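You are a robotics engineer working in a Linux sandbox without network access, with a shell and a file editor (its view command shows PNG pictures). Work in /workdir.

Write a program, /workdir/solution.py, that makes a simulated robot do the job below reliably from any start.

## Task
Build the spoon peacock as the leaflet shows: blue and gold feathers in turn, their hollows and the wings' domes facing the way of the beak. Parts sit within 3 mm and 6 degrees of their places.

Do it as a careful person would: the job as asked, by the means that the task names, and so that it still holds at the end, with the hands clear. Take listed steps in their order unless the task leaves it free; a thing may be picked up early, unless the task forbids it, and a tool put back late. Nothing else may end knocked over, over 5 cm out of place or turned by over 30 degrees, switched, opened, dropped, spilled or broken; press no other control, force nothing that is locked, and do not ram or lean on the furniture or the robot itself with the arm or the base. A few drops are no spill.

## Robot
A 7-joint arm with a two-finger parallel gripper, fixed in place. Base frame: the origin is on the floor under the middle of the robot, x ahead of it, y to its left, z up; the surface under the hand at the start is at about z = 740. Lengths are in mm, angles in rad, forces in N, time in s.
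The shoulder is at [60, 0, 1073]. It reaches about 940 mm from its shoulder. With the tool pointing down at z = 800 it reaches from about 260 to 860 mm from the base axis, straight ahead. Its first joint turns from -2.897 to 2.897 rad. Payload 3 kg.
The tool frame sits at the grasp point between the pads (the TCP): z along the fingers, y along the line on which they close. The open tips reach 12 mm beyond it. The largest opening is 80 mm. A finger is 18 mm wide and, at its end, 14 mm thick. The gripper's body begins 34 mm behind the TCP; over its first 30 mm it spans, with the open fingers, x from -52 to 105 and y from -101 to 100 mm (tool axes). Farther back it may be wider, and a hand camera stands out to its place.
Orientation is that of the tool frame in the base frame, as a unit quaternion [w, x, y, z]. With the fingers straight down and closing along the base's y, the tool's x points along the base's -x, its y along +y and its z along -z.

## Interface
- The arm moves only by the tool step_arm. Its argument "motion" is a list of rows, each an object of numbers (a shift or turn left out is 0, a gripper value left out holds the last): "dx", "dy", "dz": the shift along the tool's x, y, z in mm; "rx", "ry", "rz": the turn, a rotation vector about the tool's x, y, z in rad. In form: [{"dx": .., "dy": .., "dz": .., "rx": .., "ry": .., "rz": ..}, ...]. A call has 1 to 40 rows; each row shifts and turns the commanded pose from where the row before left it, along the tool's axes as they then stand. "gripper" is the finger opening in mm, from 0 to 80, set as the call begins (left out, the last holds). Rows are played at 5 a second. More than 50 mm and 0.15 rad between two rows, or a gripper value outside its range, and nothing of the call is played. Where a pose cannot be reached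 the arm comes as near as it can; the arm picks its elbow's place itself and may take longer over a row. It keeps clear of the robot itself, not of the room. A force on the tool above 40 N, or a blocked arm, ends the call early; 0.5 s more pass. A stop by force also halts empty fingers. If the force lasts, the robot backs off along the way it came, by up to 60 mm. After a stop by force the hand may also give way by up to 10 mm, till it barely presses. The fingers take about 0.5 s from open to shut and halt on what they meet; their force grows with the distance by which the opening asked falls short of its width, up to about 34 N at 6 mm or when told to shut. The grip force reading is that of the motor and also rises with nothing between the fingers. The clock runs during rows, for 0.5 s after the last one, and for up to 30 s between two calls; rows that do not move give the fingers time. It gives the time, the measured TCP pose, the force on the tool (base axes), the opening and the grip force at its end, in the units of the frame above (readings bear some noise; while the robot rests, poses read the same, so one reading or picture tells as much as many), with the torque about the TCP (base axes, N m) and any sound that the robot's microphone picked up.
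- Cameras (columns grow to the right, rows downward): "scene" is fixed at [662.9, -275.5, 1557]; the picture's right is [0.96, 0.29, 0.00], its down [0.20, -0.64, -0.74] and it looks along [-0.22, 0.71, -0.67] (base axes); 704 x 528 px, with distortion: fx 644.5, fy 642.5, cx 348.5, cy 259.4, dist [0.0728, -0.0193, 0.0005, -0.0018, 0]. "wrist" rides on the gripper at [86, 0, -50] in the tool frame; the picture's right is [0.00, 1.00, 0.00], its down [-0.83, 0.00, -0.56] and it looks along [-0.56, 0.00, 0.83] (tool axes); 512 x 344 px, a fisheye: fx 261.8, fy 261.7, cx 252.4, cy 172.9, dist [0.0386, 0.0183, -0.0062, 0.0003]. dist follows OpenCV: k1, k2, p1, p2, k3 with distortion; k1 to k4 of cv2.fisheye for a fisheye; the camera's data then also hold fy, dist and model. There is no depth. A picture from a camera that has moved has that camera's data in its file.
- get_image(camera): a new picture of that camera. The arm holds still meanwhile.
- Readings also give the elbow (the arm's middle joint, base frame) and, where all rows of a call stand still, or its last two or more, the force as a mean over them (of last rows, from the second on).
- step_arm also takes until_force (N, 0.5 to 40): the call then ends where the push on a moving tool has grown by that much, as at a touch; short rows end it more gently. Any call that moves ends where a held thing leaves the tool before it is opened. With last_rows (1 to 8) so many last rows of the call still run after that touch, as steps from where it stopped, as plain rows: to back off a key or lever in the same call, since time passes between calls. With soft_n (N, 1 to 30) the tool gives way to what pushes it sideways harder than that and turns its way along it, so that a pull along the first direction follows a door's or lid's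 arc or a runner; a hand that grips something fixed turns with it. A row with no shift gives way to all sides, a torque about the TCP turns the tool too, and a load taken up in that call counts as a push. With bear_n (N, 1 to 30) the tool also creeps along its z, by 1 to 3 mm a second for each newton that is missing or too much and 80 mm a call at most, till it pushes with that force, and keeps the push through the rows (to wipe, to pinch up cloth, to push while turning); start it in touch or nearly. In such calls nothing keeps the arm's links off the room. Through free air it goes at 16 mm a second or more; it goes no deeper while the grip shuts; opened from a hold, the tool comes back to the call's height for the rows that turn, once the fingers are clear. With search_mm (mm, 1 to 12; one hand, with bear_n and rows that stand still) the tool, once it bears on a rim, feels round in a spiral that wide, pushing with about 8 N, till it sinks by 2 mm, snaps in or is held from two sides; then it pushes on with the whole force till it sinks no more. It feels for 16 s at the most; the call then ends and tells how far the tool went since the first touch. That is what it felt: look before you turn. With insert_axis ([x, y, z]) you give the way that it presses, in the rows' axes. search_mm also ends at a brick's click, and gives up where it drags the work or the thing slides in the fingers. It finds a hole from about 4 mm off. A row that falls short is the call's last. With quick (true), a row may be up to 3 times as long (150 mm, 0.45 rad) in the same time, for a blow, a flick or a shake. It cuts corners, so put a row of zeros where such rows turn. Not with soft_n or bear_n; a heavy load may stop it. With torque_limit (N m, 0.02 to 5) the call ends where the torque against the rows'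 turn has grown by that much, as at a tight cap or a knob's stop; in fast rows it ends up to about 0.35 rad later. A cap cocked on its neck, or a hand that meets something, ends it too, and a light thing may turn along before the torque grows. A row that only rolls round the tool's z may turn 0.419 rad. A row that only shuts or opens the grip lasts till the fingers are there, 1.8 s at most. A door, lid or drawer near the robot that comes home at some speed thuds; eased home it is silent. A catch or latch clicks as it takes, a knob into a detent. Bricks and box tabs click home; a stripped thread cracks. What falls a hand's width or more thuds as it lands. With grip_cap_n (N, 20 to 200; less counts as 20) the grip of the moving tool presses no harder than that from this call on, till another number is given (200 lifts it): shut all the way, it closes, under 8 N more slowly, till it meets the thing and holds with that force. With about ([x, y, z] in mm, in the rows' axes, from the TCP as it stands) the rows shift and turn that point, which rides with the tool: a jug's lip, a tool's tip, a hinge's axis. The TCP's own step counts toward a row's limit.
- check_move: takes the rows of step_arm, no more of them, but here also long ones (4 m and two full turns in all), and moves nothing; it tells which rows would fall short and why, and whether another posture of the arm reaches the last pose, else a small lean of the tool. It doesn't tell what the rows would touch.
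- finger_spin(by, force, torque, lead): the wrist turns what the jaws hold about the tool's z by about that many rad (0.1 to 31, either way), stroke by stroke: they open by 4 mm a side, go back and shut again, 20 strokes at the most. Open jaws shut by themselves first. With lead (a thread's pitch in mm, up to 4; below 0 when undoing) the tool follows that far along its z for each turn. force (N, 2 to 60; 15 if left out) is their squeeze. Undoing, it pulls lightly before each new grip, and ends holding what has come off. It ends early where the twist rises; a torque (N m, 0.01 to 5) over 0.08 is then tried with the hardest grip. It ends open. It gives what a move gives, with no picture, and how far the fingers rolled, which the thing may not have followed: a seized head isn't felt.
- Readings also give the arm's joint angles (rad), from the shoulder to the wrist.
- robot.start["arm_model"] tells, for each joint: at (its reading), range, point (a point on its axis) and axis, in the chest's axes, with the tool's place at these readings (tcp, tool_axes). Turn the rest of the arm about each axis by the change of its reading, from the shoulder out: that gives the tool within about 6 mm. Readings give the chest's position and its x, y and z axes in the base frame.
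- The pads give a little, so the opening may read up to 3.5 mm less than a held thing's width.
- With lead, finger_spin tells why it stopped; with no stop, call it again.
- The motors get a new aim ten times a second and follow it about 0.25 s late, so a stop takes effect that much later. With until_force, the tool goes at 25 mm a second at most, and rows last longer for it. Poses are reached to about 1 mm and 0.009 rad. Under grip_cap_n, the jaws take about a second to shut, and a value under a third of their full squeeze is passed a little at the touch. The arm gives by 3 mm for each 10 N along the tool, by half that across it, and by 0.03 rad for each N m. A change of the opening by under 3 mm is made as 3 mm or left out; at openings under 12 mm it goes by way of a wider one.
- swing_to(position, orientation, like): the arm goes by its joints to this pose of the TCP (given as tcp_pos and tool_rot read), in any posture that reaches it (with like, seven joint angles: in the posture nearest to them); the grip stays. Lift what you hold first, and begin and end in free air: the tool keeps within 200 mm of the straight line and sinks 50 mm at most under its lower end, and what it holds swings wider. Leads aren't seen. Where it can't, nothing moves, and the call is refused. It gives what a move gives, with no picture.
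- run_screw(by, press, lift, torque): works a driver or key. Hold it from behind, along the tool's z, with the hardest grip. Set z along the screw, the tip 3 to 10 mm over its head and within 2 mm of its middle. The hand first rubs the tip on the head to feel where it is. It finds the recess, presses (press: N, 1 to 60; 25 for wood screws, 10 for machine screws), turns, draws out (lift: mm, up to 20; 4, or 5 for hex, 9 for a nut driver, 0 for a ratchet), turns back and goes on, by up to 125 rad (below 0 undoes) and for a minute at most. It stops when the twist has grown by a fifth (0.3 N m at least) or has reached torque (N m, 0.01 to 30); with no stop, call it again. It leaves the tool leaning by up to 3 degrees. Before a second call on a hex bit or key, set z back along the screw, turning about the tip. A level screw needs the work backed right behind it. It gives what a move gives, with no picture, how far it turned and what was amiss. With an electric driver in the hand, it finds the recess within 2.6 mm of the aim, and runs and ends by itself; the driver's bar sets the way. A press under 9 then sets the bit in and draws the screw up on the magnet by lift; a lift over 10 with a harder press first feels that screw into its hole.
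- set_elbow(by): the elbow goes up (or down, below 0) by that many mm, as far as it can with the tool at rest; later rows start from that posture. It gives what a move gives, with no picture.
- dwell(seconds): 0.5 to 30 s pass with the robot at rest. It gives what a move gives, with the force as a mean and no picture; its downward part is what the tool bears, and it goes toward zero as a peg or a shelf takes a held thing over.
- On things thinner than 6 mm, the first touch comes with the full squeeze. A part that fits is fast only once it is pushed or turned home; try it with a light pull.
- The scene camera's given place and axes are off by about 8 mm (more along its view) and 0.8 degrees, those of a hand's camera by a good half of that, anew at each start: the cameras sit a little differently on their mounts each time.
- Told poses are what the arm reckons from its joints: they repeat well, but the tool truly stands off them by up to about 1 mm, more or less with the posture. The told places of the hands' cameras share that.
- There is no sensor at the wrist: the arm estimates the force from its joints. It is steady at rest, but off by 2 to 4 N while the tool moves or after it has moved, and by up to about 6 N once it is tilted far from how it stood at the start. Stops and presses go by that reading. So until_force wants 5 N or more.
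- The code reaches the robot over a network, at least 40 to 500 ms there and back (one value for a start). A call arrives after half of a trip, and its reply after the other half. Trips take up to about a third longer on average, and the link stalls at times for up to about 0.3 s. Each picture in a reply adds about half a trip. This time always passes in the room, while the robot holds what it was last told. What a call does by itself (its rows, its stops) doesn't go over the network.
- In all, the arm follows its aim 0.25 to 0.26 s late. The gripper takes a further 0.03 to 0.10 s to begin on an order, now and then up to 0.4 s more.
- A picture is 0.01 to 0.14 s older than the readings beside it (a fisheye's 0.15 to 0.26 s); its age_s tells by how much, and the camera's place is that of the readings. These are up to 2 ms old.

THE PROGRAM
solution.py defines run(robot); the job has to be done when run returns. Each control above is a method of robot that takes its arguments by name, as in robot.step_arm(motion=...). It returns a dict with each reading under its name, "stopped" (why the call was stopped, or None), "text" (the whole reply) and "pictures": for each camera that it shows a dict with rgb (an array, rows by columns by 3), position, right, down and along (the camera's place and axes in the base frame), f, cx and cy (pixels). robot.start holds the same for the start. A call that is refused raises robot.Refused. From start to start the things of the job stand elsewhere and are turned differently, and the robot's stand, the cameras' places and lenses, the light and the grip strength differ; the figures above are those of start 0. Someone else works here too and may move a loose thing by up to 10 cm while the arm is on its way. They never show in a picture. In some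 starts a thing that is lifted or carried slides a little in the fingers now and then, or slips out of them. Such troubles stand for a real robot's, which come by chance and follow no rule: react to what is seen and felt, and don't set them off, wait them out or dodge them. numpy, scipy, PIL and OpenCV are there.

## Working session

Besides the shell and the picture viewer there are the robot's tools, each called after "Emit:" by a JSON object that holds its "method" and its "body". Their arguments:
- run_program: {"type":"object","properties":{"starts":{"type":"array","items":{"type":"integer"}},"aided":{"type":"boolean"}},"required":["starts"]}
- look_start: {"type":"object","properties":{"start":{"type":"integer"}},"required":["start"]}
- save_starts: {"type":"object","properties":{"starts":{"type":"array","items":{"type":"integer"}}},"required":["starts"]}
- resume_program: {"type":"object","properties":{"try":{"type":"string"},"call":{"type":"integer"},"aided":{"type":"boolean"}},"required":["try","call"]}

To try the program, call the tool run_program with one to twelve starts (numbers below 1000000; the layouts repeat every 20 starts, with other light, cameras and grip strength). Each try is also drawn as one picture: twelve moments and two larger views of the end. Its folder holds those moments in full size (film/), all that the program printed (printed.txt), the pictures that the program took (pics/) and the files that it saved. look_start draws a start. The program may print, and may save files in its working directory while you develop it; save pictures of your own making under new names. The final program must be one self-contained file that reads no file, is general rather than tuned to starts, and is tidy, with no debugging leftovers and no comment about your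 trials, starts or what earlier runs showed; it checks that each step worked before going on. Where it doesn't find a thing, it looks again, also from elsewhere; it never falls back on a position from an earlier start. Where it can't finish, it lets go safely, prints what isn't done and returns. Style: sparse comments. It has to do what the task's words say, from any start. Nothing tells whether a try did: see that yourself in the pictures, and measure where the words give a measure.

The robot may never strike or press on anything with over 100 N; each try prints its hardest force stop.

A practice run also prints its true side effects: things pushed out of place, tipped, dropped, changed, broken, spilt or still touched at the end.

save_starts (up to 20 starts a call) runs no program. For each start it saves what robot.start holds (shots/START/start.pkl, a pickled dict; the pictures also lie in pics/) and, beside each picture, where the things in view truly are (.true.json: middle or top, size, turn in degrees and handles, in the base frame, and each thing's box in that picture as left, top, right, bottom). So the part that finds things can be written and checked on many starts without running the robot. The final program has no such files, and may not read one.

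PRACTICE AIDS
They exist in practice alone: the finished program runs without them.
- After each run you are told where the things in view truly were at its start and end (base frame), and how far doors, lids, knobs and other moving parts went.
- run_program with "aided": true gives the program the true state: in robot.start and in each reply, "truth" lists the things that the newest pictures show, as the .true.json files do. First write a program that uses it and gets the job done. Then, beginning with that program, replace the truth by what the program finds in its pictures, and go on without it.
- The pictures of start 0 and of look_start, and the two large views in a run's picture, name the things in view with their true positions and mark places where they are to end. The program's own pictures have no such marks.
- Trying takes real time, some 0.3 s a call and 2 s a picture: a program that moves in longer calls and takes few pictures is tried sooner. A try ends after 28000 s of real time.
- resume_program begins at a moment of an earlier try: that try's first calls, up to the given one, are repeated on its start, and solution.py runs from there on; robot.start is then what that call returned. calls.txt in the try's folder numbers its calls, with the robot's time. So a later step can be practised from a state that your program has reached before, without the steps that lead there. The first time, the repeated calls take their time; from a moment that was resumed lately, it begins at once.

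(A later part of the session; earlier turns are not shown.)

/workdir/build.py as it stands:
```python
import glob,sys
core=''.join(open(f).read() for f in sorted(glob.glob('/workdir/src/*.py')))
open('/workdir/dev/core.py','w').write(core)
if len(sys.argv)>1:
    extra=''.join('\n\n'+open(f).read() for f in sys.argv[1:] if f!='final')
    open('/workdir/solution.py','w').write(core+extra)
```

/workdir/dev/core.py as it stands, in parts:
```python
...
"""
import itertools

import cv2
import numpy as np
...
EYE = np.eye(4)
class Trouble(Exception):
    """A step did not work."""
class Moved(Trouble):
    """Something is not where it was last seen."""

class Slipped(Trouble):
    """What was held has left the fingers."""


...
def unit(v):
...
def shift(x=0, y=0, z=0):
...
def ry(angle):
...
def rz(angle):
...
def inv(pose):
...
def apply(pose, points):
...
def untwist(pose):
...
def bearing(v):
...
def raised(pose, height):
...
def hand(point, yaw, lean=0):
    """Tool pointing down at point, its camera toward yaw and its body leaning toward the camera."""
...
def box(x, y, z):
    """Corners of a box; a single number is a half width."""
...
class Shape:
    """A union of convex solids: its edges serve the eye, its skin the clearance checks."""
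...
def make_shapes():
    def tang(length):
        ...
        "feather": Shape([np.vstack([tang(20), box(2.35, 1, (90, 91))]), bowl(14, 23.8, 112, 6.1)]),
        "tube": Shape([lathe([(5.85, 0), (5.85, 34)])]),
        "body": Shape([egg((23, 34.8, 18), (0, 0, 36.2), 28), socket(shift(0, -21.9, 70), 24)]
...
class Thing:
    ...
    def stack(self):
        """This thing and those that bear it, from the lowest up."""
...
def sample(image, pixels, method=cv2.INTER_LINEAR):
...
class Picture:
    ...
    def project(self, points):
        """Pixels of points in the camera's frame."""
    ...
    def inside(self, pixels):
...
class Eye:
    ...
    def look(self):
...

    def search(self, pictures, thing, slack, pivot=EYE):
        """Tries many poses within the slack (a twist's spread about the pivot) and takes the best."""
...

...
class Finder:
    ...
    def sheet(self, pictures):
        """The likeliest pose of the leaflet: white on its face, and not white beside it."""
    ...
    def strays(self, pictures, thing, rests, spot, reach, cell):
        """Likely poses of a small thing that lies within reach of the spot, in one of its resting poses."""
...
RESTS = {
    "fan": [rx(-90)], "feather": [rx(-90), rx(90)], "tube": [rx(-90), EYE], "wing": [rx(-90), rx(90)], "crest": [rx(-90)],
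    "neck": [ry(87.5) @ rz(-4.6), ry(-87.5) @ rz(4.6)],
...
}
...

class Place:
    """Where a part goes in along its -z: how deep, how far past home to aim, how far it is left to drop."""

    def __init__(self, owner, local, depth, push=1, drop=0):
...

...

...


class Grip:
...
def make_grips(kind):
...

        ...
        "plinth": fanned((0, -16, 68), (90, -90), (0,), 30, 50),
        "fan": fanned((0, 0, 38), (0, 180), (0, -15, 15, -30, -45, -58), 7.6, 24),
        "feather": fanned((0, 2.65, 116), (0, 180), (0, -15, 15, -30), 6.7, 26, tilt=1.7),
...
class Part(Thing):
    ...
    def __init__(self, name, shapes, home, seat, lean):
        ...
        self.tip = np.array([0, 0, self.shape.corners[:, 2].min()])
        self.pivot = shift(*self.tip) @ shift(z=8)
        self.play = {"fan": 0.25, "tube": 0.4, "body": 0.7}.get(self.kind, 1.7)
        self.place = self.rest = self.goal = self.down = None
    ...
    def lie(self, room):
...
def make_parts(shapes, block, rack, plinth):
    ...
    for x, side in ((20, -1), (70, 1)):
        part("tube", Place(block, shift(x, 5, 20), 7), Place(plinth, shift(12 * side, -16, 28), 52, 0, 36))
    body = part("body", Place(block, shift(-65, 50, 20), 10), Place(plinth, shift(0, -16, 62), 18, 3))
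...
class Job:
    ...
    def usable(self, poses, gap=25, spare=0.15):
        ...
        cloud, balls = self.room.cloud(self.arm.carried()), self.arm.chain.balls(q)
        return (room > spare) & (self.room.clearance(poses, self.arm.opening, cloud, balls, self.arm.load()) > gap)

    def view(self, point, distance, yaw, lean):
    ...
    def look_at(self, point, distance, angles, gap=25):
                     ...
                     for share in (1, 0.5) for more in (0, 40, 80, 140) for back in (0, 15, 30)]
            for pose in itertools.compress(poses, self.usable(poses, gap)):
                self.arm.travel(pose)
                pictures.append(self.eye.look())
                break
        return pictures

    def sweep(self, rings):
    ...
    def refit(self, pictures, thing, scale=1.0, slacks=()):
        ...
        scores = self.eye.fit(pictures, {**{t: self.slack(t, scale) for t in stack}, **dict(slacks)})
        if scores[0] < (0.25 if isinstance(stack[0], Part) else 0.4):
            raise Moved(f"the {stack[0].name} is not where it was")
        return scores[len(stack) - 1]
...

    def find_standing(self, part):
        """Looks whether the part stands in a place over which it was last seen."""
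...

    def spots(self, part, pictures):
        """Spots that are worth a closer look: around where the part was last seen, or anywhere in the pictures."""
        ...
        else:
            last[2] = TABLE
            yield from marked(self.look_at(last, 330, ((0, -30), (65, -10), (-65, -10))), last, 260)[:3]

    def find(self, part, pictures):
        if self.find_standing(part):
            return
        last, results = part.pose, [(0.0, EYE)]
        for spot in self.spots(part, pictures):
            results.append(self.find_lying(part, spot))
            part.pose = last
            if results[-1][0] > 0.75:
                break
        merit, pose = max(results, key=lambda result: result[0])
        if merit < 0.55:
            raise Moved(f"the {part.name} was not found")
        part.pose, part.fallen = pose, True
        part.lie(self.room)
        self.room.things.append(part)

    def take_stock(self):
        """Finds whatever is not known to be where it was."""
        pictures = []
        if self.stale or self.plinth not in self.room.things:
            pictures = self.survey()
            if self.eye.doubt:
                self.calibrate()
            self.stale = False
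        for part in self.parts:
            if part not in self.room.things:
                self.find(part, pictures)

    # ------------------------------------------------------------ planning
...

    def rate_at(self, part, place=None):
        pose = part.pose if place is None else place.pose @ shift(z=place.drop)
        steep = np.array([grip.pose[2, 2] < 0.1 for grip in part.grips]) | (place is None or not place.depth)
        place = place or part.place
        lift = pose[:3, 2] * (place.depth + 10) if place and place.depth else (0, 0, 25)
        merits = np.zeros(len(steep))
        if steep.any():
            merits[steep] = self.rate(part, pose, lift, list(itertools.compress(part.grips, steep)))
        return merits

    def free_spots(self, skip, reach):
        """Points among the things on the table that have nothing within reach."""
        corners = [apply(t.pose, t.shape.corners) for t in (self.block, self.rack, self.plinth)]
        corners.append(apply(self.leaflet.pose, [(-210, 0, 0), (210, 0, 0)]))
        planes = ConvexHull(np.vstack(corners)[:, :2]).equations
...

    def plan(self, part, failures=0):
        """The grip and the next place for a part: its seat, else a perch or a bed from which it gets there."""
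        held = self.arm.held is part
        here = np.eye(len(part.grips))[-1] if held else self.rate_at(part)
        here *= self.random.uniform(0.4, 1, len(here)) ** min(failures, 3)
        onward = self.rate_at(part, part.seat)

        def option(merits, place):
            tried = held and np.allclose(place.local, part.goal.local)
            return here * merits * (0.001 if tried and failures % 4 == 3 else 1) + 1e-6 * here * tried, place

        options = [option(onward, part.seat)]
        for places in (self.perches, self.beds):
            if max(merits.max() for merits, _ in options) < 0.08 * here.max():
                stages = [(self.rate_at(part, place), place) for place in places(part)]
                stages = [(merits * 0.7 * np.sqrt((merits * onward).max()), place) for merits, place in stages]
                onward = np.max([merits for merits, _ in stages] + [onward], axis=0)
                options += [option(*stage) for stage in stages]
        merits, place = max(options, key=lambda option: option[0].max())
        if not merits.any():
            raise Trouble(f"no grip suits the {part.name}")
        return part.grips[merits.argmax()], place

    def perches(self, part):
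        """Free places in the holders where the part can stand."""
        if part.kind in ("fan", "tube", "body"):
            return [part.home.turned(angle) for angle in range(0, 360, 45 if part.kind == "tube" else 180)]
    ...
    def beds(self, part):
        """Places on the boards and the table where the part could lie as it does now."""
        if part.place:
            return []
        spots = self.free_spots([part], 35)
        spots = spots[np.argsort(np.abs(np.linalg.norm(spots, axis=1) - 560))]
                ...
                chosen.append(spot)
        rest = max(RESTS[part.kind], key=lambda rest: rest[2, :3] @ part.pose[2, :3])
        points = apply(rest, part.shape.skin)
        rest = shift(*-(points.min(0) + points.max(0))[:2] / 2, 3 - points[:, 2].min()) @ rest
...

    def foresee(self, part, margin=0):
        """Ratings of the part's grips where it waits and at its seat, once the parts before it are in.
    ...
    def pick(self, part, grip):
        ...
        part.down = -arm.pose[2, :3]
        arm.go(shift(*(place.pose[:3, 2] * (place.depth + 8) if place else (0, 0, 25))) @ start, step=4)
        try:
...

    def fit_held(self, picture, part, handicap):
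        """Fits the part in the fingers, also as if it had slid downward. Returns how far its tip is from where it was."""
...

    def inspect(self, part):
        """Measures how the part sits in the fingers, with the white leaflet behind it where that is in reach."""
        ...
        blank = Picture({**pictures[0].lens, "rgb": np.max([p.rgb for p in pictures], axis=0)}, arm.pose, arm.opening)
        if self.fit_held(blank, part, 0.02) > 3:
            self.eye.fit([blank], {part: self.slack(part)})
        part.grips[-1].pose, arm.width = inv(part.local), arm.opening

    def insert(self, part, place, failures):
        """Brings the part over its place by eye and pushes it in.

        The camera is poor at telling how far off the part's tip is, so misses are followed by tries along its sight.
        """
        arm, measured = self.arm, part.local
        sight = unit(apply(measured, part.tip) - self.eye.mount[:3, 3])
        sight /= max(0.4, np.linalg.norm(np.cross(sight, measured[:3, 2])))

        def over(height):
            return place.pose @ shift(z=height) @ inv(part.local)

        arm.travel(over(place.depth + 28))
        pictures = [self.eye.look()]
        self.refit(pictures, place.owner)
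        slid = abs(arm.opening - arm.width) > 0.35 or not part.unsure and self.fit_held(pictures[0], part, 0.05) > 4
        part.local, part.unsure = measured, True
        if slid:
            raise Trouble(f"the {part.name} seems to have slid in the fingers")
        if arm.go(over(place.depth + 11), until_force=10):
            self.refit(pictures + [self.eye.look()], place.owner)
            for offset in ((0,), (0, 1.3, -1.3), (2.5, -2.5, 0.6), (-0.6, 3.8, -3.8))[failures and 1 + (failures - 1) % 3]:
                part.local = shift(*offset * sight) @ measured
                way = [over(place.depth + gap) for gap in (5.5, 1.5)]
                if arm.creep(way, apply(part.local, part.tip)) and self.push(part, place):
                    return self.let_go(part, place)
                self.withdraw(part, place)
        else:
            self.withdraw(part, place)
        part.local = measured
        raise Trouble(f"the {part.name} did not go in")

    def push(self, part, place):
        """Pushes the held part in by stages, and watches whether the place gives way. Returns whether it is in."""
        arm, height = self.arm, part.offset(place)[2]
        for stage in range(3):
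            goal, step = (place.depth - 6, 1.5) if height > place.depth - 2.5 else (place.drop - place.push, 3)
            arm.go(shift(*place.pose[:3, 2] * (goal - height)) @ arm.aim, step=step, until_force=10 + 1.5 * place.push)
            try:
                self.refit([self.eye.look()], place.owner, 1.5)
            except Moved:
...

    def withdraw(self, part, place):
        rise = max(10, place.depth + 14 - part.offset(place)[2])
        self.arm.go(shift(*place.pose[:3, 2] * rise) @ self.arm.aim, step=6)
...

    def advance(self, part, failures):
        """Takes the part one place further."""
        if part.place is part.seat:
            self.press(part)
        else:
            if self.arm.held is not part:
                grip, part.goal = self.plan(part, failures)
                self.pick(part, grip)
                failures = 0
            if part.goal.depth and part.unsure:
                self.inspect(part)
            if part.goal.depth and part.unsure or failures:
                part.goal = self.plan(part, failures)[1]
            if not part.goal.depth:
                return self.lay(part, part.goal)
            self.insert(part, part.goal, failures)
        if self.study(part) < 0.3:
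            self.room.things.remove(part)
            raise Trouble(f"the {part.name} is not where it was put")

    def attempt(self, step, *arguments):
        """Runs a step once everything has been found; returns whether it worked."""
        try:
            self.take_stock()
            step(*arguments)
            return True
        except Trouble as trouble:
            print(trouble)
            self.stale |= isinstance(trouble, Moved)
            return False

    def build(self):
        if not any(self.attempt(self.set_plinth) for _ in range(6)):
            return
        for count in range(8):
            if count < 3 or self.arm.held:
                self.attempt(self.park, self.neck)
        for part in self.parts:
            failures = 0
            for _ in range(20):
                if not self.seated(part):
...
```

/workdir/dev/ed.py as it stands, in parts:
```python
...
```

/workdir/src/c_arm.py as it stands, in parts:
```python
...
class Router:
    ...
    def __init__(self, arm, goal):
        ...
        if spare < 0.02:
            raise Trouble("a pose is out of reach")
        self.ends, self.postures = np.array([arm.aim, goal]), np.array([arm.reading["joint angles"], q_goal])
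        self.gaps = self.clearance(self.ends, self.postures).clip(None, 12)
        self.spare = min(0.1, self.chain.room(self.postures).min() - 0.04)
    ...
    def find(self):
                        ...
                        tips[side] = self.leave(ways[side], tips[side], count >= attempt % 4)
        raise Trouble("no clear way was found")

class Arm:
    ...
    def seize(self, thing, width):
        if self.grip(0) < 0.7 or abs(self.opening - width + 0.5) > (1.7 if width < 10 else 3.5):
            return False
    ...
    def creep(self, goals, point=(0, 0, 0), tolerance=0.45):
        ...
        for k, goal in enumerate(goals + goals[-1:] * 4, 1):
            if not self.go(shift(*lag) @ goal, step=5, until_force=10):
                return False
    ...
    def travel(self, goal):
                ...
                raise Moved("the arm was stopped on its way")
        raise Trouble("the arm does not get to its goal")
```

View /workdir/v/a.png

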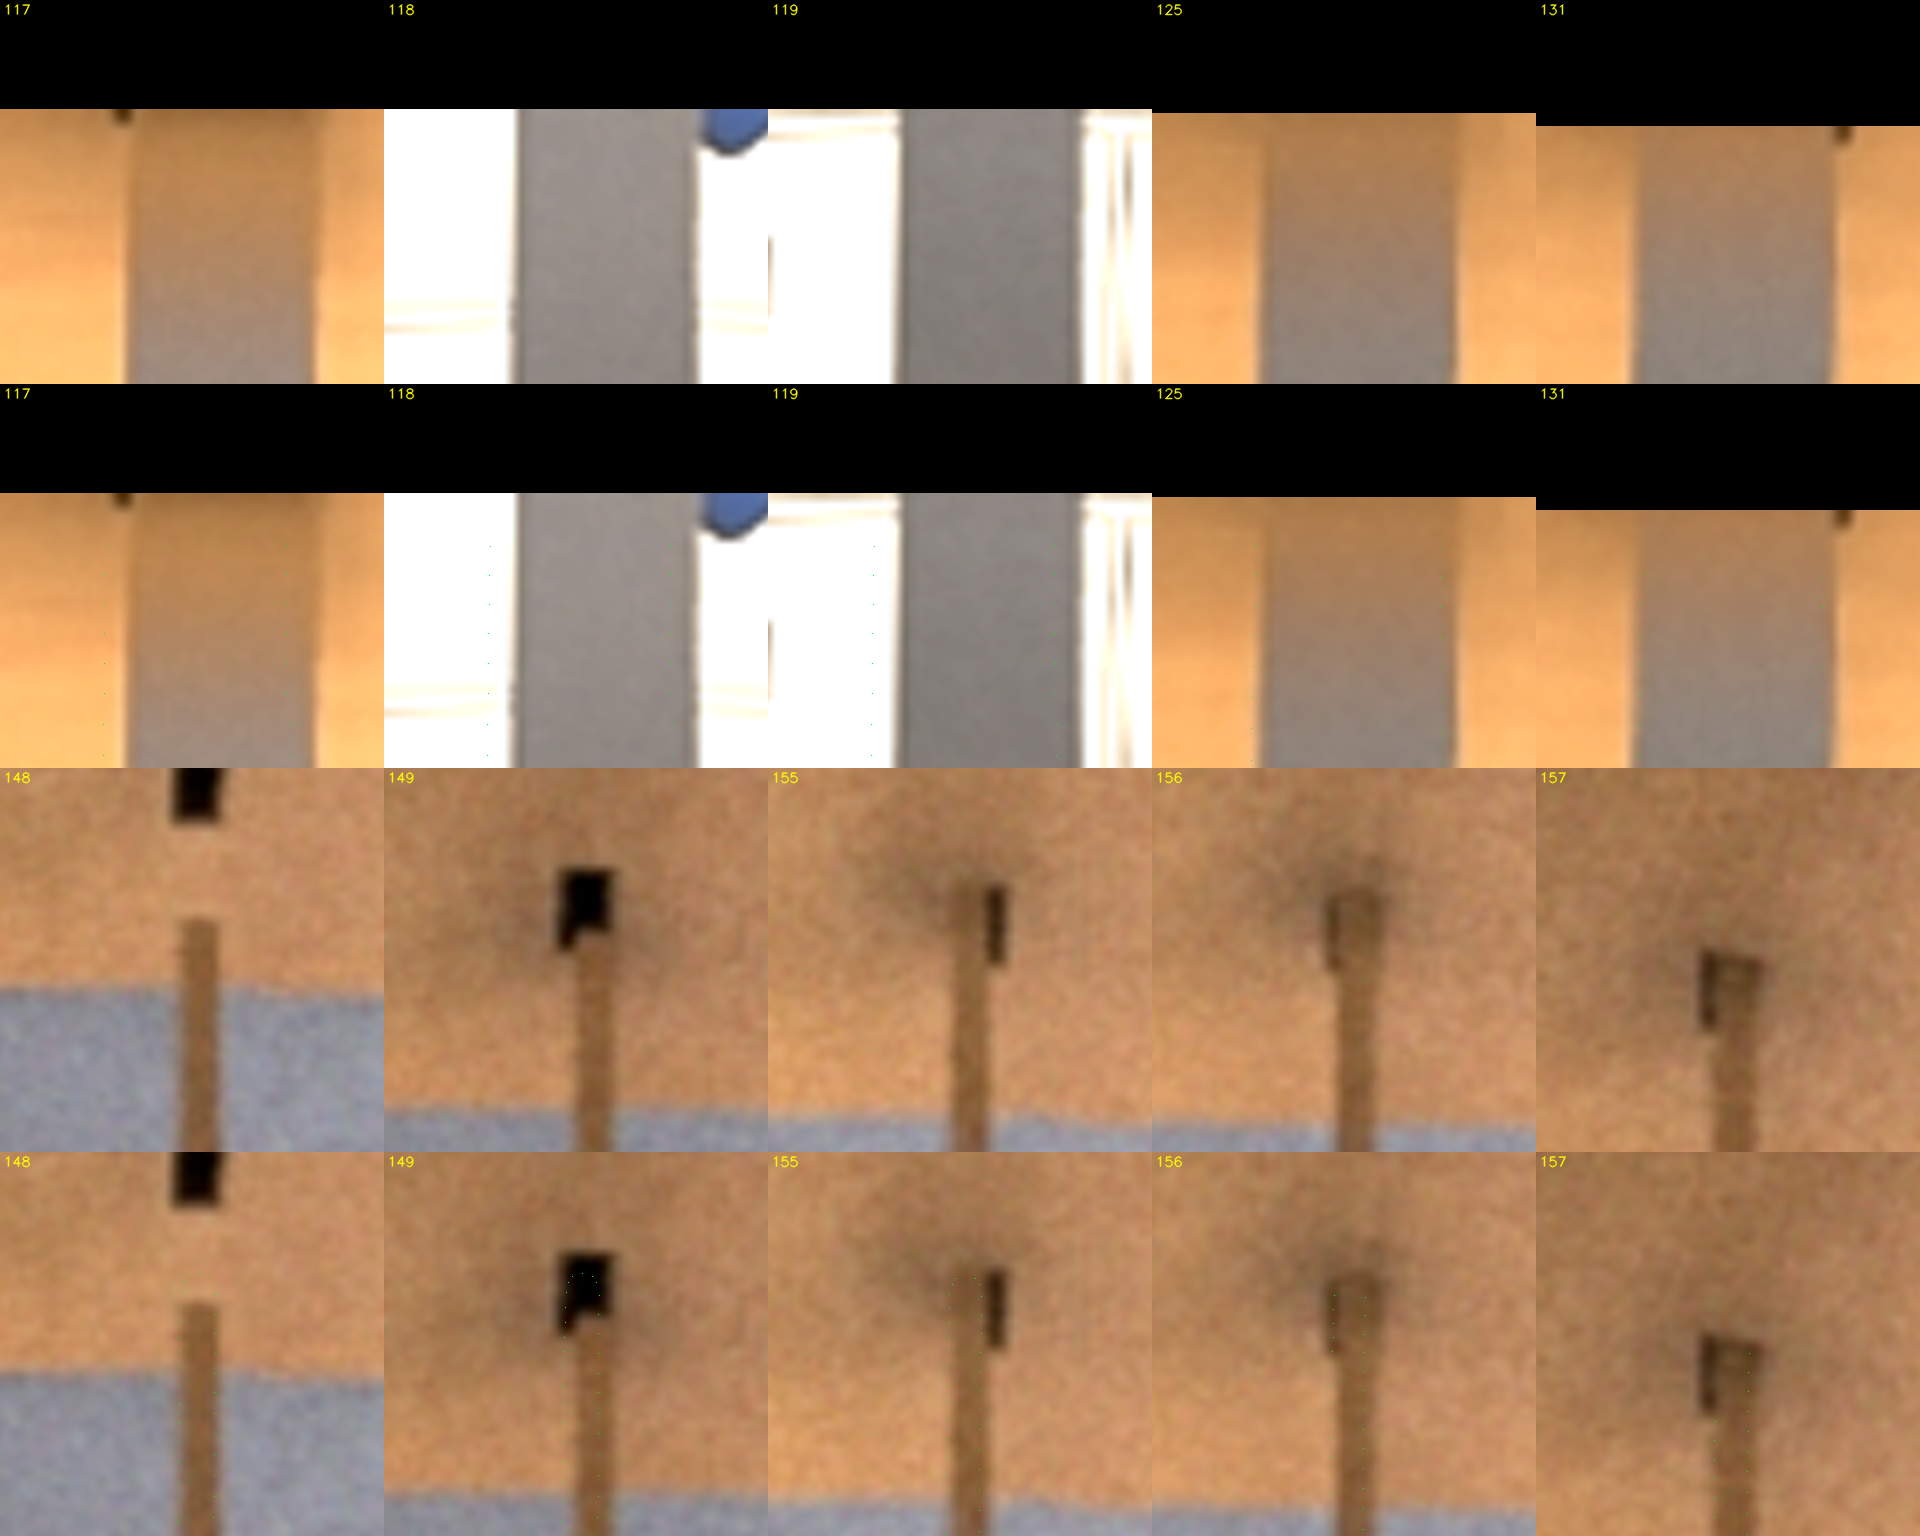

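```bash
cd /workdir
PYTHONPATH=dev python - <<'E'
from ed import *
# shapes
sub(B,'''        "tube": Shape(''','''        "tang": Shape([tang(18)], 0.5),
        "tube": Shape(''')
# arm
sub(C,'self.gaps = self.clearance(self.ends, self.postures).clip(None, 12)','self.gaps = self.clearance(self.ends, self.postures).clip(None, 22)')
sub(C,'''        if self.grip(0) < 0.7 or abs(self.opening - width + 0.5) > (1.7 if width < 10 else 3.5):''','''        if self.grip(0) < 0.7 or abs(self.opening - width + 0.5) > (3.0 if width < 10 else 3.5):''')
# parts
sub(F,'''

class Place:''','''
# Coloured spots of the parts, and the channels by which their colour is told.
GOLD, BLUE, TEAL = (1, 0, -1), (-1, 0, 1), (-1, 1, 0)
TINTS = {"fan": ((0, 0, 25), GOLD), "gold feather": ((0, 3, 112), GOLD), "blue feather": ((0, 3, 112), BLUE),
         "tube": ((0, 0, 17), GOLD), "neck": ((0, -18, 80), GOLD), "crest": ((0, 0, 48), TEAL)}


class Place:''')
sub(F,'"fan": fanned((0, 0, 38), (0, 180), (0, -15, 15, -30, -45, -58), 7.6, 24),','"fan": fanned((0, 0, 30), (0, 180), (0, -15, 15, -30, -45, -58), 7.6, 24),')
sub(F,'''        self.pivot = shift(*self.tip) @ shift(z=8)
''','''        self.tang = None if self.kind in ("fan", "tube", "body") else shapes["tang"]
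        self.pivot = shift(*self.tip) @ shift(z=8)
''')
sub(D,'''    def search(self, pictures, thing''','''    def tint(self, pictures, point, channels):
        """How strongly the pictures show a colour at the point."""
        around = np.mgrid[-1:2, -1:2].reshape(2, -1).T
        tints = [np.log(sample(p.rgb, p.project(apply(inv(p.tool @ self.mount), point)) + around) + 8) @ channels
                 for p in pictures]
        return np.quantile(tints, 0.7)

    def search(self, pictures, thing''')
E
python build.py; cd dev; cat > t41.py <<'E'
from shots import *
import re,sys
for d in sorted(glob.glob('/workdir/runs/024_*'))[int(sys.argv[1])::2]:
    name='';out=[]; r=None
    for l in open(d+'/log.txt'):
        m=re.search(r' find (\w+ ?\w*)',l)
        if m: name=m[1].strip()
        m=re.search(r'lying (\d+) \[(.*?)\] ([\d.]+) .*off \[(.*?)\]',l)
        if m and float(m[3])>0.5 and name in TINTS:
            r=r or Run(d.split('/')[-1]); k=int(m[1]); j=restore(r,k); spot=np.array(m[2].split(),float)
            ks=[i for i in range(k,k+3) if i<len(r.shots)]
            P=[r.pic(i) for i in ks]; P=[p for p in P if np.linalg.norm(p.project(apply(inv(p.tool@j.eye.mount),spot))-(252,173))<12]
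            j.look_at=lambda *a,**k:P; part=next(p for p in j.parts if p.name==name and p not in j.room.things)
            merit,pose=j.find_lying(part,spot); pt,ch=TINTS[name]
            off=np.linalg.norm(np.array(m[4].split(),float))
            out.append(f"{name.split()[-1][:2]}{k}:{merit:.2f}{'T' if off<8 else ''}/{len(P)}/{j.eye.tint(P,apply(pose,pt),ch):.2f}")
    print(d[-2:],*out,flush=True)
E
export OMP_NUM_THREADS=1 OPENBLAS_NUM_THREADS=1; (timeout 550 python t41.py 0 > a.txt 2>&1 & timeout 550 python t41.py 1 > b.txt 2>&1; wait); cat a.txt b.txt
```

```text
40 ne18:0.84T/3/0.97
42 ne15:0.89T/1/0.73 ne22:0.72T/3/0.97 ne28:0.77T/3/1.07
44 ne15:0.75T/3/0.77 ne22:0.75/1/0.20
46 ne15:0.82T/1/0.80 ne205:0.63/2/0.11
48 ne15:0.79T/3/0.88
50 ne15:0.74T/3/0.91
41 ne15:0.86T/1/0.83 ne139:0.93T/3/0.90
43 ne15:0.76T/3/1.09 ne20:0.55/2/0.16 ne22:0.62/1/0.08
45 ne15:0.77T/3/0.91 tu100:0.99T/3/1.90 tu108:0.89T/3/1.08
47 ne15:0.79T/3/1.03 ne24:0.83T/3/0.98 fe108:0.79T/2/1.02 fe140:1.12T/3/0.96 ne243:0.58/2/0.17 ne245:0.63/1/0.12 ne247:0.54/1/0.07
49 ne15:0.78T/3/0.92 ne34:0.72T/3/1.68 ne46:0.61/1/0.01 ne47:0.63/1/-0.04 ne48:0.54/1/1.99
52 ne14:0.81T/3/0.87 ne23:0.80T/3/0.93
```

```bash
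cd /workdir && PYTHONPATH=dev python - <<'E'
from ed import *
# ---- job
sub(G,'''        return (room > spare) & (self.room.clearance(poses, self.arm.opening, cloud, balls, self.arm.load()) > gap)
''','''        outside = np.linalg.norm((poses @ (114, 0, -80, 1))[:, :2], axis=1) > 200
        return outside & (room > spare) & (self.room.clearance(poses, self.arm.opening, cloud, balls, self.arm.load()) > gap)
''')
sub(G,'''            for pose in itertools.compress(poses, self.usable(poses, gap)):
                self.arm.travel(pose)
                pictures.append(self.eye.look())
                break
        return pictures
''','''            for pose in list(itertools.compress(poses, self.usable(poses, gap)))[::3]:
                try:
                    self.arm.travel(pose)
                except NoWay:
                    continue
                pictures.append(self.eye.look())
                break
        return pictures
''')
sub(A,'''class Slipped(Trouble):''','''class NoWay(Trouble):
    """The arm cannot get to a pose."""


class Slipped(Trouble):''')
sub(C,'raise Trouble("a pose is out of reach")','raise NoWay("a pose is out of reach")')
sub(C,'raise Trouble("no clear way was found")','raise NoWay("no clear way was found")')
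sub(C,'raise Trouble("the arm does not get to its goal")','raise NoWay("the arm does not get to its goal")')
sub(G,'''        if scores[0] < (0.25 if isinstance(stack[0], Part) else 0.4):
''','''        if max(scores[0] - 0.05, self.eye.score(pictures, stack)) < (0.25 if isinstance(stack[0], Part) else 0.35):
''')
between(G,'    def find_standing','    def spots','''    def find_standing(self, part, reach):
        """Looks whether the part stands in a place that is within reach of where it was last seen."""
        last = part.pose
        for place in [part.seat] + self.perches(part):
            offset = part.offset(place)
            near = min(np.hypot(*offset[:2]), np.linalg.norm((last - place.pose)[:2, 3])) < reach
            if near and np.linalg.norm(offset[3:]) < 20 + reach:
                part.stand(place)
                self.room.things.append(part)
                if self.study(part) > 0.4:
                    return True
                self.room.things.remove(part)
                part.parent, part.local, part.place = None, last, None
        return False

    def find_lying(self, part, spot):
        """The best match for the part in close looks at a spot: its merit and pose."""
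        spot = np.r_[spot[:2], self.room.ground(spot[None])]
        pictures = self.look_at(spot, 200, ((0, -30), (65, -5), (-65, -5)))
        results = [(0.0, part.pose)]
        found = self.finder.strays(pictures, part, RESTS[part.kind], spot, 70, 1.5) if len(pictures) > 1 else []
        for merit, pose in found[:8]:
            if merit > 0.6 * found[0][0]:
                part.pose = self.room.settled(part.shape, pose, 36)
                self.eye.fit(pictures, {part: self.slack(part, 3)})
                part.pose = self.room.settled(part.shape, part.pose, 12)
                spread, pivot = self.slack(part)
                for propped in (0, 1):
                    score = self.eye.fit(pictures, {part: (spread + propped * np.array((0, 0, 1.5, 1.5, 1.5, 0)), pivot)})[0]
                    results.append((score + merit / 2 - 0.06 * propped - 0.3 * self.off_colour(pictures, part), part.pose))
        return max(results, key=lambda result: result[0])

    def off_colour(self, pictures, part):
        point, channels = TINTS.get(part.name, (None, None))
        return point is not None and self.eye.tint(pictures, apply(part.pose, point), channels) < 0.45

''')
between(G,'    def find(self, part','    def take_stock','''    def find(self, part, pictures):
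        if self.find_standing(part, 25):
            return
        last, results = part.pose, [(0.0, EYE)]
        for spot in self.spots(part, pictures):
            results.append(self.find_lying(part, spot))
            part.pose = last
            if results[-1][0] > (0.66 if part.name in TINTS else 0.75):
                break
        merit, pose = max(results, key=lambda result: result[0])
        if merit > 0.58:
            part.pose, part.fallen = pose, True
            part.lie(self.room)
            self.room.things.append(part)
        elif not (pictures and self.find_standing(part, 160)):
            raise Moved(f"the {part.name} was not found")

''')
sub(G,'''        last[2] = TABLE
''','''        last[2] = TABLE
''') if False else None
sub(G,'''        if self.stale or self.plinth not in self.room.things:
            pictures = self.survey()
            if self.eye.doubt:
                self.calibrate()
            self.stale = False
        for part in self.parts:
            if part not in self.room.things:
                self.find(part, pictures)
''','''        if self.stale:
            pictures = self.survey()
            if self.eye.doubt:
                self.calibrate()
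        for part in self.parts:
            if part not in self.room.things:
                self.find(part, pictures)
        self.stale = False
''')
# ---- plan
between(H,'    def rate_at','    def free_spots','''    def rate_at(self, part, place=None):
        """Ratings of the part's grips where it is, or at a place; to put it in, its tip has to be in sight."""
        pose = part.pose if place is None else place.pose @ shift(z=place.drop)
        sights = np.array([unit(apply(inv(grip.pose @ self.eye.mount), part.tip)) for grip in part.grips])
        steep = np.array([grip.pose[2, 2] < 0.1 for grip in part.grips])
        fit = steep & (np.abs(sights[:, 1]) < 0.54) | (place is None or not place.depth)
        place = place or part.place
        lift = pose[:3, 2] * (place.depth - place.drop + 26) if place and place.depth else (0, 0, 25)
        merits = np.zeros(len(fit))
        if fit.any():
            merits[fit] = self.rate(part, pose, lift, list(itertools.compress(part.grips, fit)))
        return merits

''')
between(H,'    def plan(self','    def perches','''    def plan(self, part, failures=0):
        """The grip and the next place for a part: its seat, else a perch or a bed from which it gets there.

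        After misses, other places are preferred. Returns None if no grip suits.
        """
        held = self.arm.held is part
        here = np.eye(len(part.grips))[-1] if held else self.rate_at(part)
        here *= self.random.uniform(0.4, 1, len(here)) ** min(failures, 3)
        onward = self.rate_at(part, part.seat)

        def option(merits, place):
            tried = held and np.allclose(place.local, part.goal.local)
            shunned = held and failures > 1 and (place is part.seat and failures < 6 or tried and failures % 3 == 2)
            return here * merits * (0.001 if shunned else 1 + tried), place

        options = [option(onward, part.seat)]
        for places in (self.perches, self.beds):
            if max(merits.max() for merits, _ in options) < 0.08 * here.max():
                stages = [(self.rate_at(part, place), place) for place in places(part)]
                stages = [(merits * 0.7 * np.sqrt((merits * onward).max()), place) for merits, place in stages]
                onward = np.max([merits for merits, _ in stages] + [onward], axis=0)
                options += [option(*stage) for stage in stages]
        merits, place = max(options, key=lambda option: option[0].max())
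        return (part.grips[merits.argmax()], place) if merits.any() else None

''')
E
grep -n "self.plan(" src/*.py
```

```text
src/i_handle.py:215:                grip, part.goal = self.plan(part, failures)
src/i_handle.py:221:                part.goal = self.plan(part, failures)[1]
```

```bash
cd /workdir && PYTHONPATH=dev python - <<'E'
from ed import *
sub(F,'part("tube", Place(block, shift(x, 5, 20), 7),','part("tube", Place(block, shift(x, 5, 20), 1),')
sub(H,'''        place = place or part.place
        lift = pose[:3, 2] * (place.depth - place.drop + 26) if place and place.depth else (0, 0, 25)
''','''        place = place or part.place
        lift = (place.pose @ shift(z=place.depth + 26) - pose)[:3, 3] if place and place.depth else (0, 0, 25)
''')
sub(H,'''        """Places on the boards and the table where the part could lie as it does now."""
        if part.place:
            return []
''','''        """Places on the boards and the table where the part could lie as it does now, or as the hand allows."""
        if part.place:
            return []
''')
sub(H,'''        rest = max(RESTS[part.kind], key=lambda rest: rest[2, :3] @ part.pose[2, :3])
''','''        up = -part.local[2, :3] if self.arm.held is part else part.pose[2, :3]
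        rest = max(RESTS[part.kind], key=lambda rest: rest[2, :3] @ up)
        rest = rest if rest[2, :3] @ up > 0.55 else EYE
''')
between(H,'    def free_spots','    def plan(','''    def outside(self, spots):
        """How far the spots are outside of the stretch of table that the boards and the leaflet span."""
        corners = [apply(t.pose, t.shape.corners) for t in (self.block, self.rack, self.plinth)]
        corners.append(apply(self.leaflet.pose, [(-210, 0, 0), (210, 0, 0)]))
        planes = ConvexHull(np.vstack(corners)[:, :2]).equations
        return (spots[..., :2] @ planes[:, :2].T + planes[:, 2]).max(-1)

    def free_spots(self, skip, reach):
        """Points among the things on the table that have nothing within reach."""
        spots = np.mgrid[-400:401:20, -500:501:20].reshape(2, -1).T + self.plinth.pose[:2, 3]
        gaps = cKDTree(self.room.cloud(skip)[:, :2]).query(spots)[0]
        return spots[(self.outside(spots) < -20) & (gaps > reach)]

''')
sub(H,'''    def foresee(self''','''    def raking(self, part):
        """A pose in which the shut fingers bear on a lying part, and a move that draws it into the open."""
        start = part.pose
        points = apply(start, part.shape.skin)
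        heights = points[:, 2] - 0.2 * np.linalg.norm(points - points.mean(0), axis=1)
        spot = np.r_[points[heights > heights.max() - 2.5, :2].mean(0), points[heights.argmax(), 2]]
        cloud = self.room.cloud([part])
        cloud = cKDTree(cloud[cloud[:, 2] > points[:, 2].min() + 3])
        options = []
        for distance, angle in itertools.product((35, 70, 120), np.arange(0, 360, 30) + self.random.uniform(30)):
            move = rz(angle)[:3, 0] * distance
            if self.outside(spot + move) < max(self.outside(spot) - 10, 0):
                gap = cloud.query(points + np.linspace(0.3, 1, 12)[:, None, None] * move)[0].min()
                part.pose = self.room.settled(part.shape, shift(*move) @ start, 10)
                part.lie(self.room)
                ease = np.sort(self.rate_at(part))[-4:].mean() + distance / 4000
                options.append((ease * np.clip(gap / 8, 0.1, 1) ** 2, move))
        part.pose = start
        part.lie(self.room)
        grips = [Grip(inv(start) @ hand(spot, yaw, lean) @ shift(-9.5 * np.sign(lean), 0, -12), 0, 0, abs(lean) / 40)
                 for yaw in range(0, 360, 20) for lean in (0, 25, 45, 60, -25)]
        for _, move in sorted(options, key=lambda option: -option[0]):
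            merits = self.rate(part, start, move, grips) * self.rate(part, start, move / 2, grips)
            if merits.any():
                return start @ grips[merits.argmax()].pose, move
        raise Trouble(f"the {part.name} lies out of the hand's reach")

    def foresee(self''')
# ---- handling
sub(I,'arm.go(shift(*(place.pose[:3, 2] * (place.depth + 8) if place else (0, 0, 25))) @ start, step=4)',
 '''way = place.pose[:3, 2] if place else EYE[2, :3]
        lift = place.depth if place else 0
        arm.play([shift(*way * height) @ start for height in [*np.arange(4, lift + 8, 4), lift + 15] + [lift + 26] * 2])''')
between(I,'    def fit_held','    def inspect','''    def rake(self, part):
        arm = self.arm
        pose, move = self.raking(part)
        arm.grip(0)
        arm.travel(pose @ shift(z=-30))
        arm.go(raised(pose, 7), step=10, until_force=10)
        arm.go(raised(pose, -7), step=1.5, until_force=8)
        arm.go(raised(arm.pose, -2.5))
        start = arm.aim
        arm.go(shift(*move) @ start, step=5, until_force=14)
        part.pose = shift(*(arm.pose - start)[:2, 3]) @ part.pose
        self.room.things.remove(part)
        arm.go(raised(arm.pose, 6), raised(arm.pose, 6) @ shift(z=-30), step=10)

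    def fit_held(self, picture, part, handicap, swing):
        """Fits the part in the fingers, also as if it had slid downward. Returns how far its tip is from where it was."""
        start, results = part.local, []
        down = unit((part.down - self.arm.pose[2, :3]) * (1, 0, 1))
        for slide in (0, 2, 6, 10, 14, 18):
            part.local = shift(*down * slide) @ start
            spread = (0.7, 0.9, 2.5, 2, 1.5 * swing, 0.9) if slide else (0.4, 0.5, 0.4, 1.2, swing, 0.7)
            pivot = inv(part.local) @ ry(np.degrees(np.arctan2(down[0], down[2])))
            score = self.eye.fit([picture], {part: (spread, pivot)})[0]
            results.append((score - handicap * np.sign(slide), part.local))
        part.local = max(results, key=lambda result: result[0])[1]
        return np.linalg.norm(apply(part.local, part.tip) - apply(start, part.tip))

''')
sub(I,'''        if self.fit_held(blank, part, 0.02) > 3:
            self.eye.fit([blank], {part: self.slack(part)})
        part.grips[-1].pose, arm.width = inv(part.local), arm.opening
''','''        if self.fit_held(blank, part, 0.03, 1.3) > 3:
            self.eye.fit([blank], {part: self.slack(part)})
        if part.tang:
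            shape, part.shape = part.shape, part.tang
            self.eye.fit([blank], {part: ((0, 0, 0, 0.3, 1.5, 0), inv(part.local))})
            part.shape = shape
        part.grips[-1].pose, arm.width, part.unsure = inv(part.local), arm.opening, False
''')
between(I,'    def insert','    def withdraw','''    def insert(self, part, place, failures):
        """Brings the part over its place by eye and pushes it in.

        The camera is poor at telling how far off the tip is. The height at which a miss is stopped tells that.
        """
        arm, measured = self.arm, part.local
        sight = unit(apply(measured, part.tip) - self.eye.mount[:3, 3])
        steepness = -sight @ measured[:3, 2]

        def over(height):
            return place.pose @ shift(z=height) @ inv(part.local)

        arm.travel(over(place.depth + 28))
        pictures = [self.eye.look()]
        self.refit(pictures, place.owner)
        slid = abs(arm.opening - arm.width) > 0.35 or failures < 2 and self.fit_held(pictures[0], part, 0.05, 0.6) > 4
        part.local, part.unsure = measured, True
        if slid:
            raise Trouble(f"the {part.name} seems to have slid in the fingers")
        if arm.go(over(place.depth + 11), until_force=10):
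            self.refit(pictures + [self.eye.look()], place.owner)
            aside = (0, 0, 0, 1.2, -1.2)[failures % 5] * np.cross(unit(np.cross(sight, measured[:3, 2])), measured[:3, 2])
            part.local = shift(*aside) @ measured
            if arm.creep([over(place.depth + gap) for gap in (5.5, 1.5)], apply(part.local, part.tip)):
                self.push(part, place)
        height = part.offset(place)[2]
        if height < max(place.drop + 2.5, place.depth - 5.5):
            return self.let_go(part, place)
        error = height - place.depth if height > place.depth or place is not part.seat else 0
        part.local = shift(*(sight * error / steepness if steepness > 0.5 and error < 6 else -measured[:3, 2] * error)) @ measured
        self.withdraw(part, place)
        raise Trouble(f"the {part.name} did not go in")

    def push(self, part, place):
        """Pushes the held part in by stages, and watches whether the place gives way."""
        arm, height = self.arm, part.offset(place)[2]
        for stage in range(3):
            entering = height > place.depth - 2.5
            goal = place.depth - 5.5 - place.push / 2 if entering else place.drop - place.push
            arm.go(shift(*place.pose[:3, 2] * (goal - height)) @ arm.aim, step=1.2 if entering else 3,
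                   until_force=8 + 2 * place.push)
            try:
                self.refit([self.eye.look()], place.owner, 1.5)
            except Moved:
                self.withdraw(part, place)
                raise
            height = part.offset(place)[2]
            if not place.drop + 1.5 < height < place.depth - 2.5:
                break

''')
sub(I,'rise = max(10, place.depth + 14 - part.offset(place)[2])','rise = max(10, place.depth + 26 - part.offset(place)[2])')
between(I,'    def advance',None,'''    def advance(self, part, failures):
        """Takes the part one place further."""
        if part.place is part.seat:
            self.press(part)
        else:
            if self.arm.held is not part:
                plan = self.plan(part, failures)
                if not part.place and (plan is None or failures % 4 == 3):
                    return self.rake(part)
                if plan is None:
                    raise Trouble(f"no grip suits the {part.name}")
                part.goal, failures = plan[1], 0
                self.pick(part, plan[0])
            unsure = part.unsure and part.goal.depth
            if unsure:
                self.inspect(part)
            if unsure or failures:
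                part.goal = (self.plan(part, failures) or (None, part.goal))[1]
            if not part.goal.depth:
                return self.lay(part, part.goal)
            self.insert(part, part.goal, failures)
        if self.study(part) < 0.3:
            self.room.things.remove(part)
            raise Trouble(f"the {part.name} is not where it was put")

    def look_over(self):
        """Looks whether all that can come loose is still in its seat."""
        pictures = self.look_at(apply(self.plinth.pose, (0, 0, 130)), 260, ((-45, 15), (0, 30), (45, 15)))
        self.refit(pictures, self.plinth)
        for part in self.parts:
            if part.kind not in ("fan", "tube") and self.refit(pictures, part) < 0.3 and self.study(part) < 0.3:
                self.room.things.remove(part)
                raise Trouble(f"the {part.name} has left its seat")

    def unload(self):
        """Sets down what the hand holds."""
        arm, part = self.arm, self.arm.held
        beds = self.beds(part) if isinstance(part, Part) else []
        merits = [self.rate_at(part, bed)[-1] for bed in beds]
        if any(merits):
            return self.lay(part, beds[np.argmax(merits)])
        arm.go(raised(arm.aim, TABLE - 3 - apply(part.pose, part.shape.corners)[:, 2].min()), step=5, until_force=8)
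        arm.release(min(arm.opening + 14, 80), None)
        self.room.things.remove(part)
        arm.go(arm.aim @ shift(z=-45), step=15)

    def attempt(self, step, *arguments, ready=False):
        """Runs a step, unless ready only once everything has been found; returns whether it worked."""
        try:
            if not ready:
                self.take_stock()
            step(*arguments)
            return True
        except Trouble as trouble:
            print(trouble)
            self.stale |= isinstance(trouble, Moved)
            return False

    def build(self):
        if not any(self.attempt(self.set_plinth) for _ in range(6)):
            return
        for count in range(8):
            if count < 3 or self.arm.held:
                self.attempt(self.park, self.neck)
        tries, failures = Counter(), 0
        while max(tries.values(), default=0) < 30:
            part, held = next((p for p in self.parts if not self.seated(p)), None), self.arm.held
            tries[part] += 1
            if held not in (None, part):
                self.attempt(self.unload, ready=True)
            elif part:
                worked = self.attempt(self.advance, part, failures)
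                failures = 0 if worked else 1 if self.arm.held is not held else failures + 1
            elif self.attempt(self.look_over):
                return

    def finish(self):
        """Empties the hand, draws it back and tells what is not done."""
        for _ in range(3):
            if self.arm.held:
                self.attempt(self.unload, ready=True)
        self.attempt(self.arm.travel, rz(bearing(self.finder.centre)) @ hand((430, 0, TABLE + 380), 180), ready=True)
        missing = [part.name for part in self.parts if not self.seated(part)]
        print("Not in place: " + ", ".join(missing) if missing else "The peacock is built.")


def run(robot):
    job = Job(robot)
    try:
        job.build()
    except robot.Refused as refusal:
        print("a call was refused:", refusal)
    finally:
        job.finish()
''')
sub(A,'import itertools\n','import itertools\nfrom collections import Counter\n')
sub(C,'if not self.go(shift(*lag) @ goal, step=5, until_force=10):','if not self.go(shift(*lag) @ goal, step=3, until_force=10):')
E
python build.py; cd dev; cat > t42.py <<'E'
from shots import *
import re,sys
ims=[]
for run in sys.argv[1:]:
    d=glob.glob(f'/workdir/runs/{run}*')[0]; r=Run(run)
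    L=open(d+'/log.txt').read().split('\n')
    for i,l in enumerate(L):
        m=re.search(r'c(\d+) inspect (.*)',l)
        if not m: continue
        k=next(n for n,s in enumerate(r.shots) if s['calls']>int(m[1]))
        if k+2>=len(r.shots) or not any(h for _,_,h in r.shots[k+2]['things']): continue
        j=restore(r,k+2); part=j.arm.held
        if not isinstance(part,Part) or not part.tang: continue
        part.down=-j.arm.pose[2,:3]; blank=comp(r,k); start=part.local
        if not blank.inside(blank.project(apply(inv(j.eye.mount)@start,(0,0,0)))): continue
        dd=j.fit_held(blank,part,0.03,1.3)
        if dd>3: j.eye.fit([blank],{part:j.slack(part)})
        mid=part.local; shape,part.shape=part.shape,part.tang
        s=j.eye.fit([blank],{part:((0,0,0,0.3,1.5,0),inv(part.local))})[0]; part.shape=shape
        print(run[-2:],k,part.name,f'{dd:.1f} {s:.2f}',untwist(mid@inv(start)),untwist(part.local@inv(mid))[3:],j.truth(part) if hasattr(j,'truth') else '')
        c=apply(part.pose,(0,0,2)); im=crop(j.eye,blank,[],c,16,8,1.0).copy()
        cp=blank.project(apply(inv(j.eye.mount)@part.local,(0,0,2)))
        for P,col in ((start,(255,0,0)),(mid,(0,0,255)),(part.local,(0,200,0))):
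            for q in blank.project(apply(inv(j.eye.mount)@P,box(2.6,.5,(0,0.1)))):
                u,v=((q+.5)*8-(cp*8).astype(int)+128).astype(int); cv2.circle(im,(int(u),int(v)),2,col,-1)
        ims.append(label(im,f'{run[-2:]}/{k}'))
sheet(ims,7,'../v/a.png')
E
python t42.py 024_start40 024_start41 024_start42 024_start46 024_start47 024_start48 024_start52
```

```text
40 145 wing 0.6 0.62 [-0.06 -0.61  0.05 -0.59  0.59  0.63] [0.03 0.2  0.  ] 
40 155 wing 2.4 0.61 [-0.61  0.49  1.31  0.9  -1.04  0.36] [0.02 0.32 0.  ] 
41 144 neck 3.3 0.66 [ 0.27 -0.57 -0.21 -0.8  -1.94  0.47] [ 0.01 -0.07  0.  ] 
41 150 neck 4.1 0.74 [ 0.12  0.01  0.22  0.37 -2.3   1.02] [-0.06 -0.05  0.  ] 
42 53 gold feather 0.5 0.53 [-0.24  0.07 -0.09  0.28  0.18 -0.4 ] [-0.04 -0.06 -0.  ] 
46 159 neck 2.4 0.63 [-0.35 -0.46 -0.25  0.36  1.25 -0.1 ] [0.03 0.21 0.  ] 
46 170 neck 4.7 0.68 [-0.15 -0.04  0.48 -0.27 -2.5  -0.53] [ 0.05 -0.03  0.  ] 
46 181 neck 7.5 0.65 [-0.89 -0.26 -0.6  -1.2  -3.89 -0.9 ] [ 0.19 -3.08 -0.  ] 
46 192 neck 12.1 0.71 [-0.05 -0.03  2.99  0.13 -6.04 -0.09] [ 0.17 -3.15  0.  ] 
47 94 blue feather 5.9 0.57 [ 0.1  -1.43  0.24 -3.28 -1.75  1.4 ] [ 0.05 -0.1   0.  ] 
47 221 neck 1.0 0.71 [-0.13  0.7  -0.48 -0.01  0.33 -0.3 ] [-0.05 -0.17 -0.  ] 
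48 141 neck 1.1 0.48 [-0.08 -0.11 -0.13 -0.03  0.2   0.54] [-0.    0.09  0.  ] 
52 143 neck 0.7 0.70 [-0.12  0.52 -0.38 -0.14 -0.17 -0.18] [-0.05 -0.13  0.  ] Traceback (most recent call last):
  File "/workdir/dev/t42.py", line 27, in <module>
    sheet(ims,7,'../v/a.png')
    ~~~~~^^^^^^^^^^^^^^^^^^^^
  File "/workdir/dev/fake.py", line 38, in sheet
    cv2.imwrite(path,np.vstack([np.hstack(ims[k:k+cols]) for k in range(0,len(ims),cols)]))
                                ~~~~~~~~~^^^^^^^^^^^^^^^
    return _nx.concatenate(arrs, 1, dtype=dtype, casting=casting)
           ~~~~~~~~~~~~~~~^^^^^^^^^^^^^^^^^^^^^^^^^^^^^^^^^^^^^^^
ValueError: all the input array dimensions except for the concatenation axis must match exactly, but along dimension 0, the array at index 0 has size 256 and the array at index 4 has size 92
```

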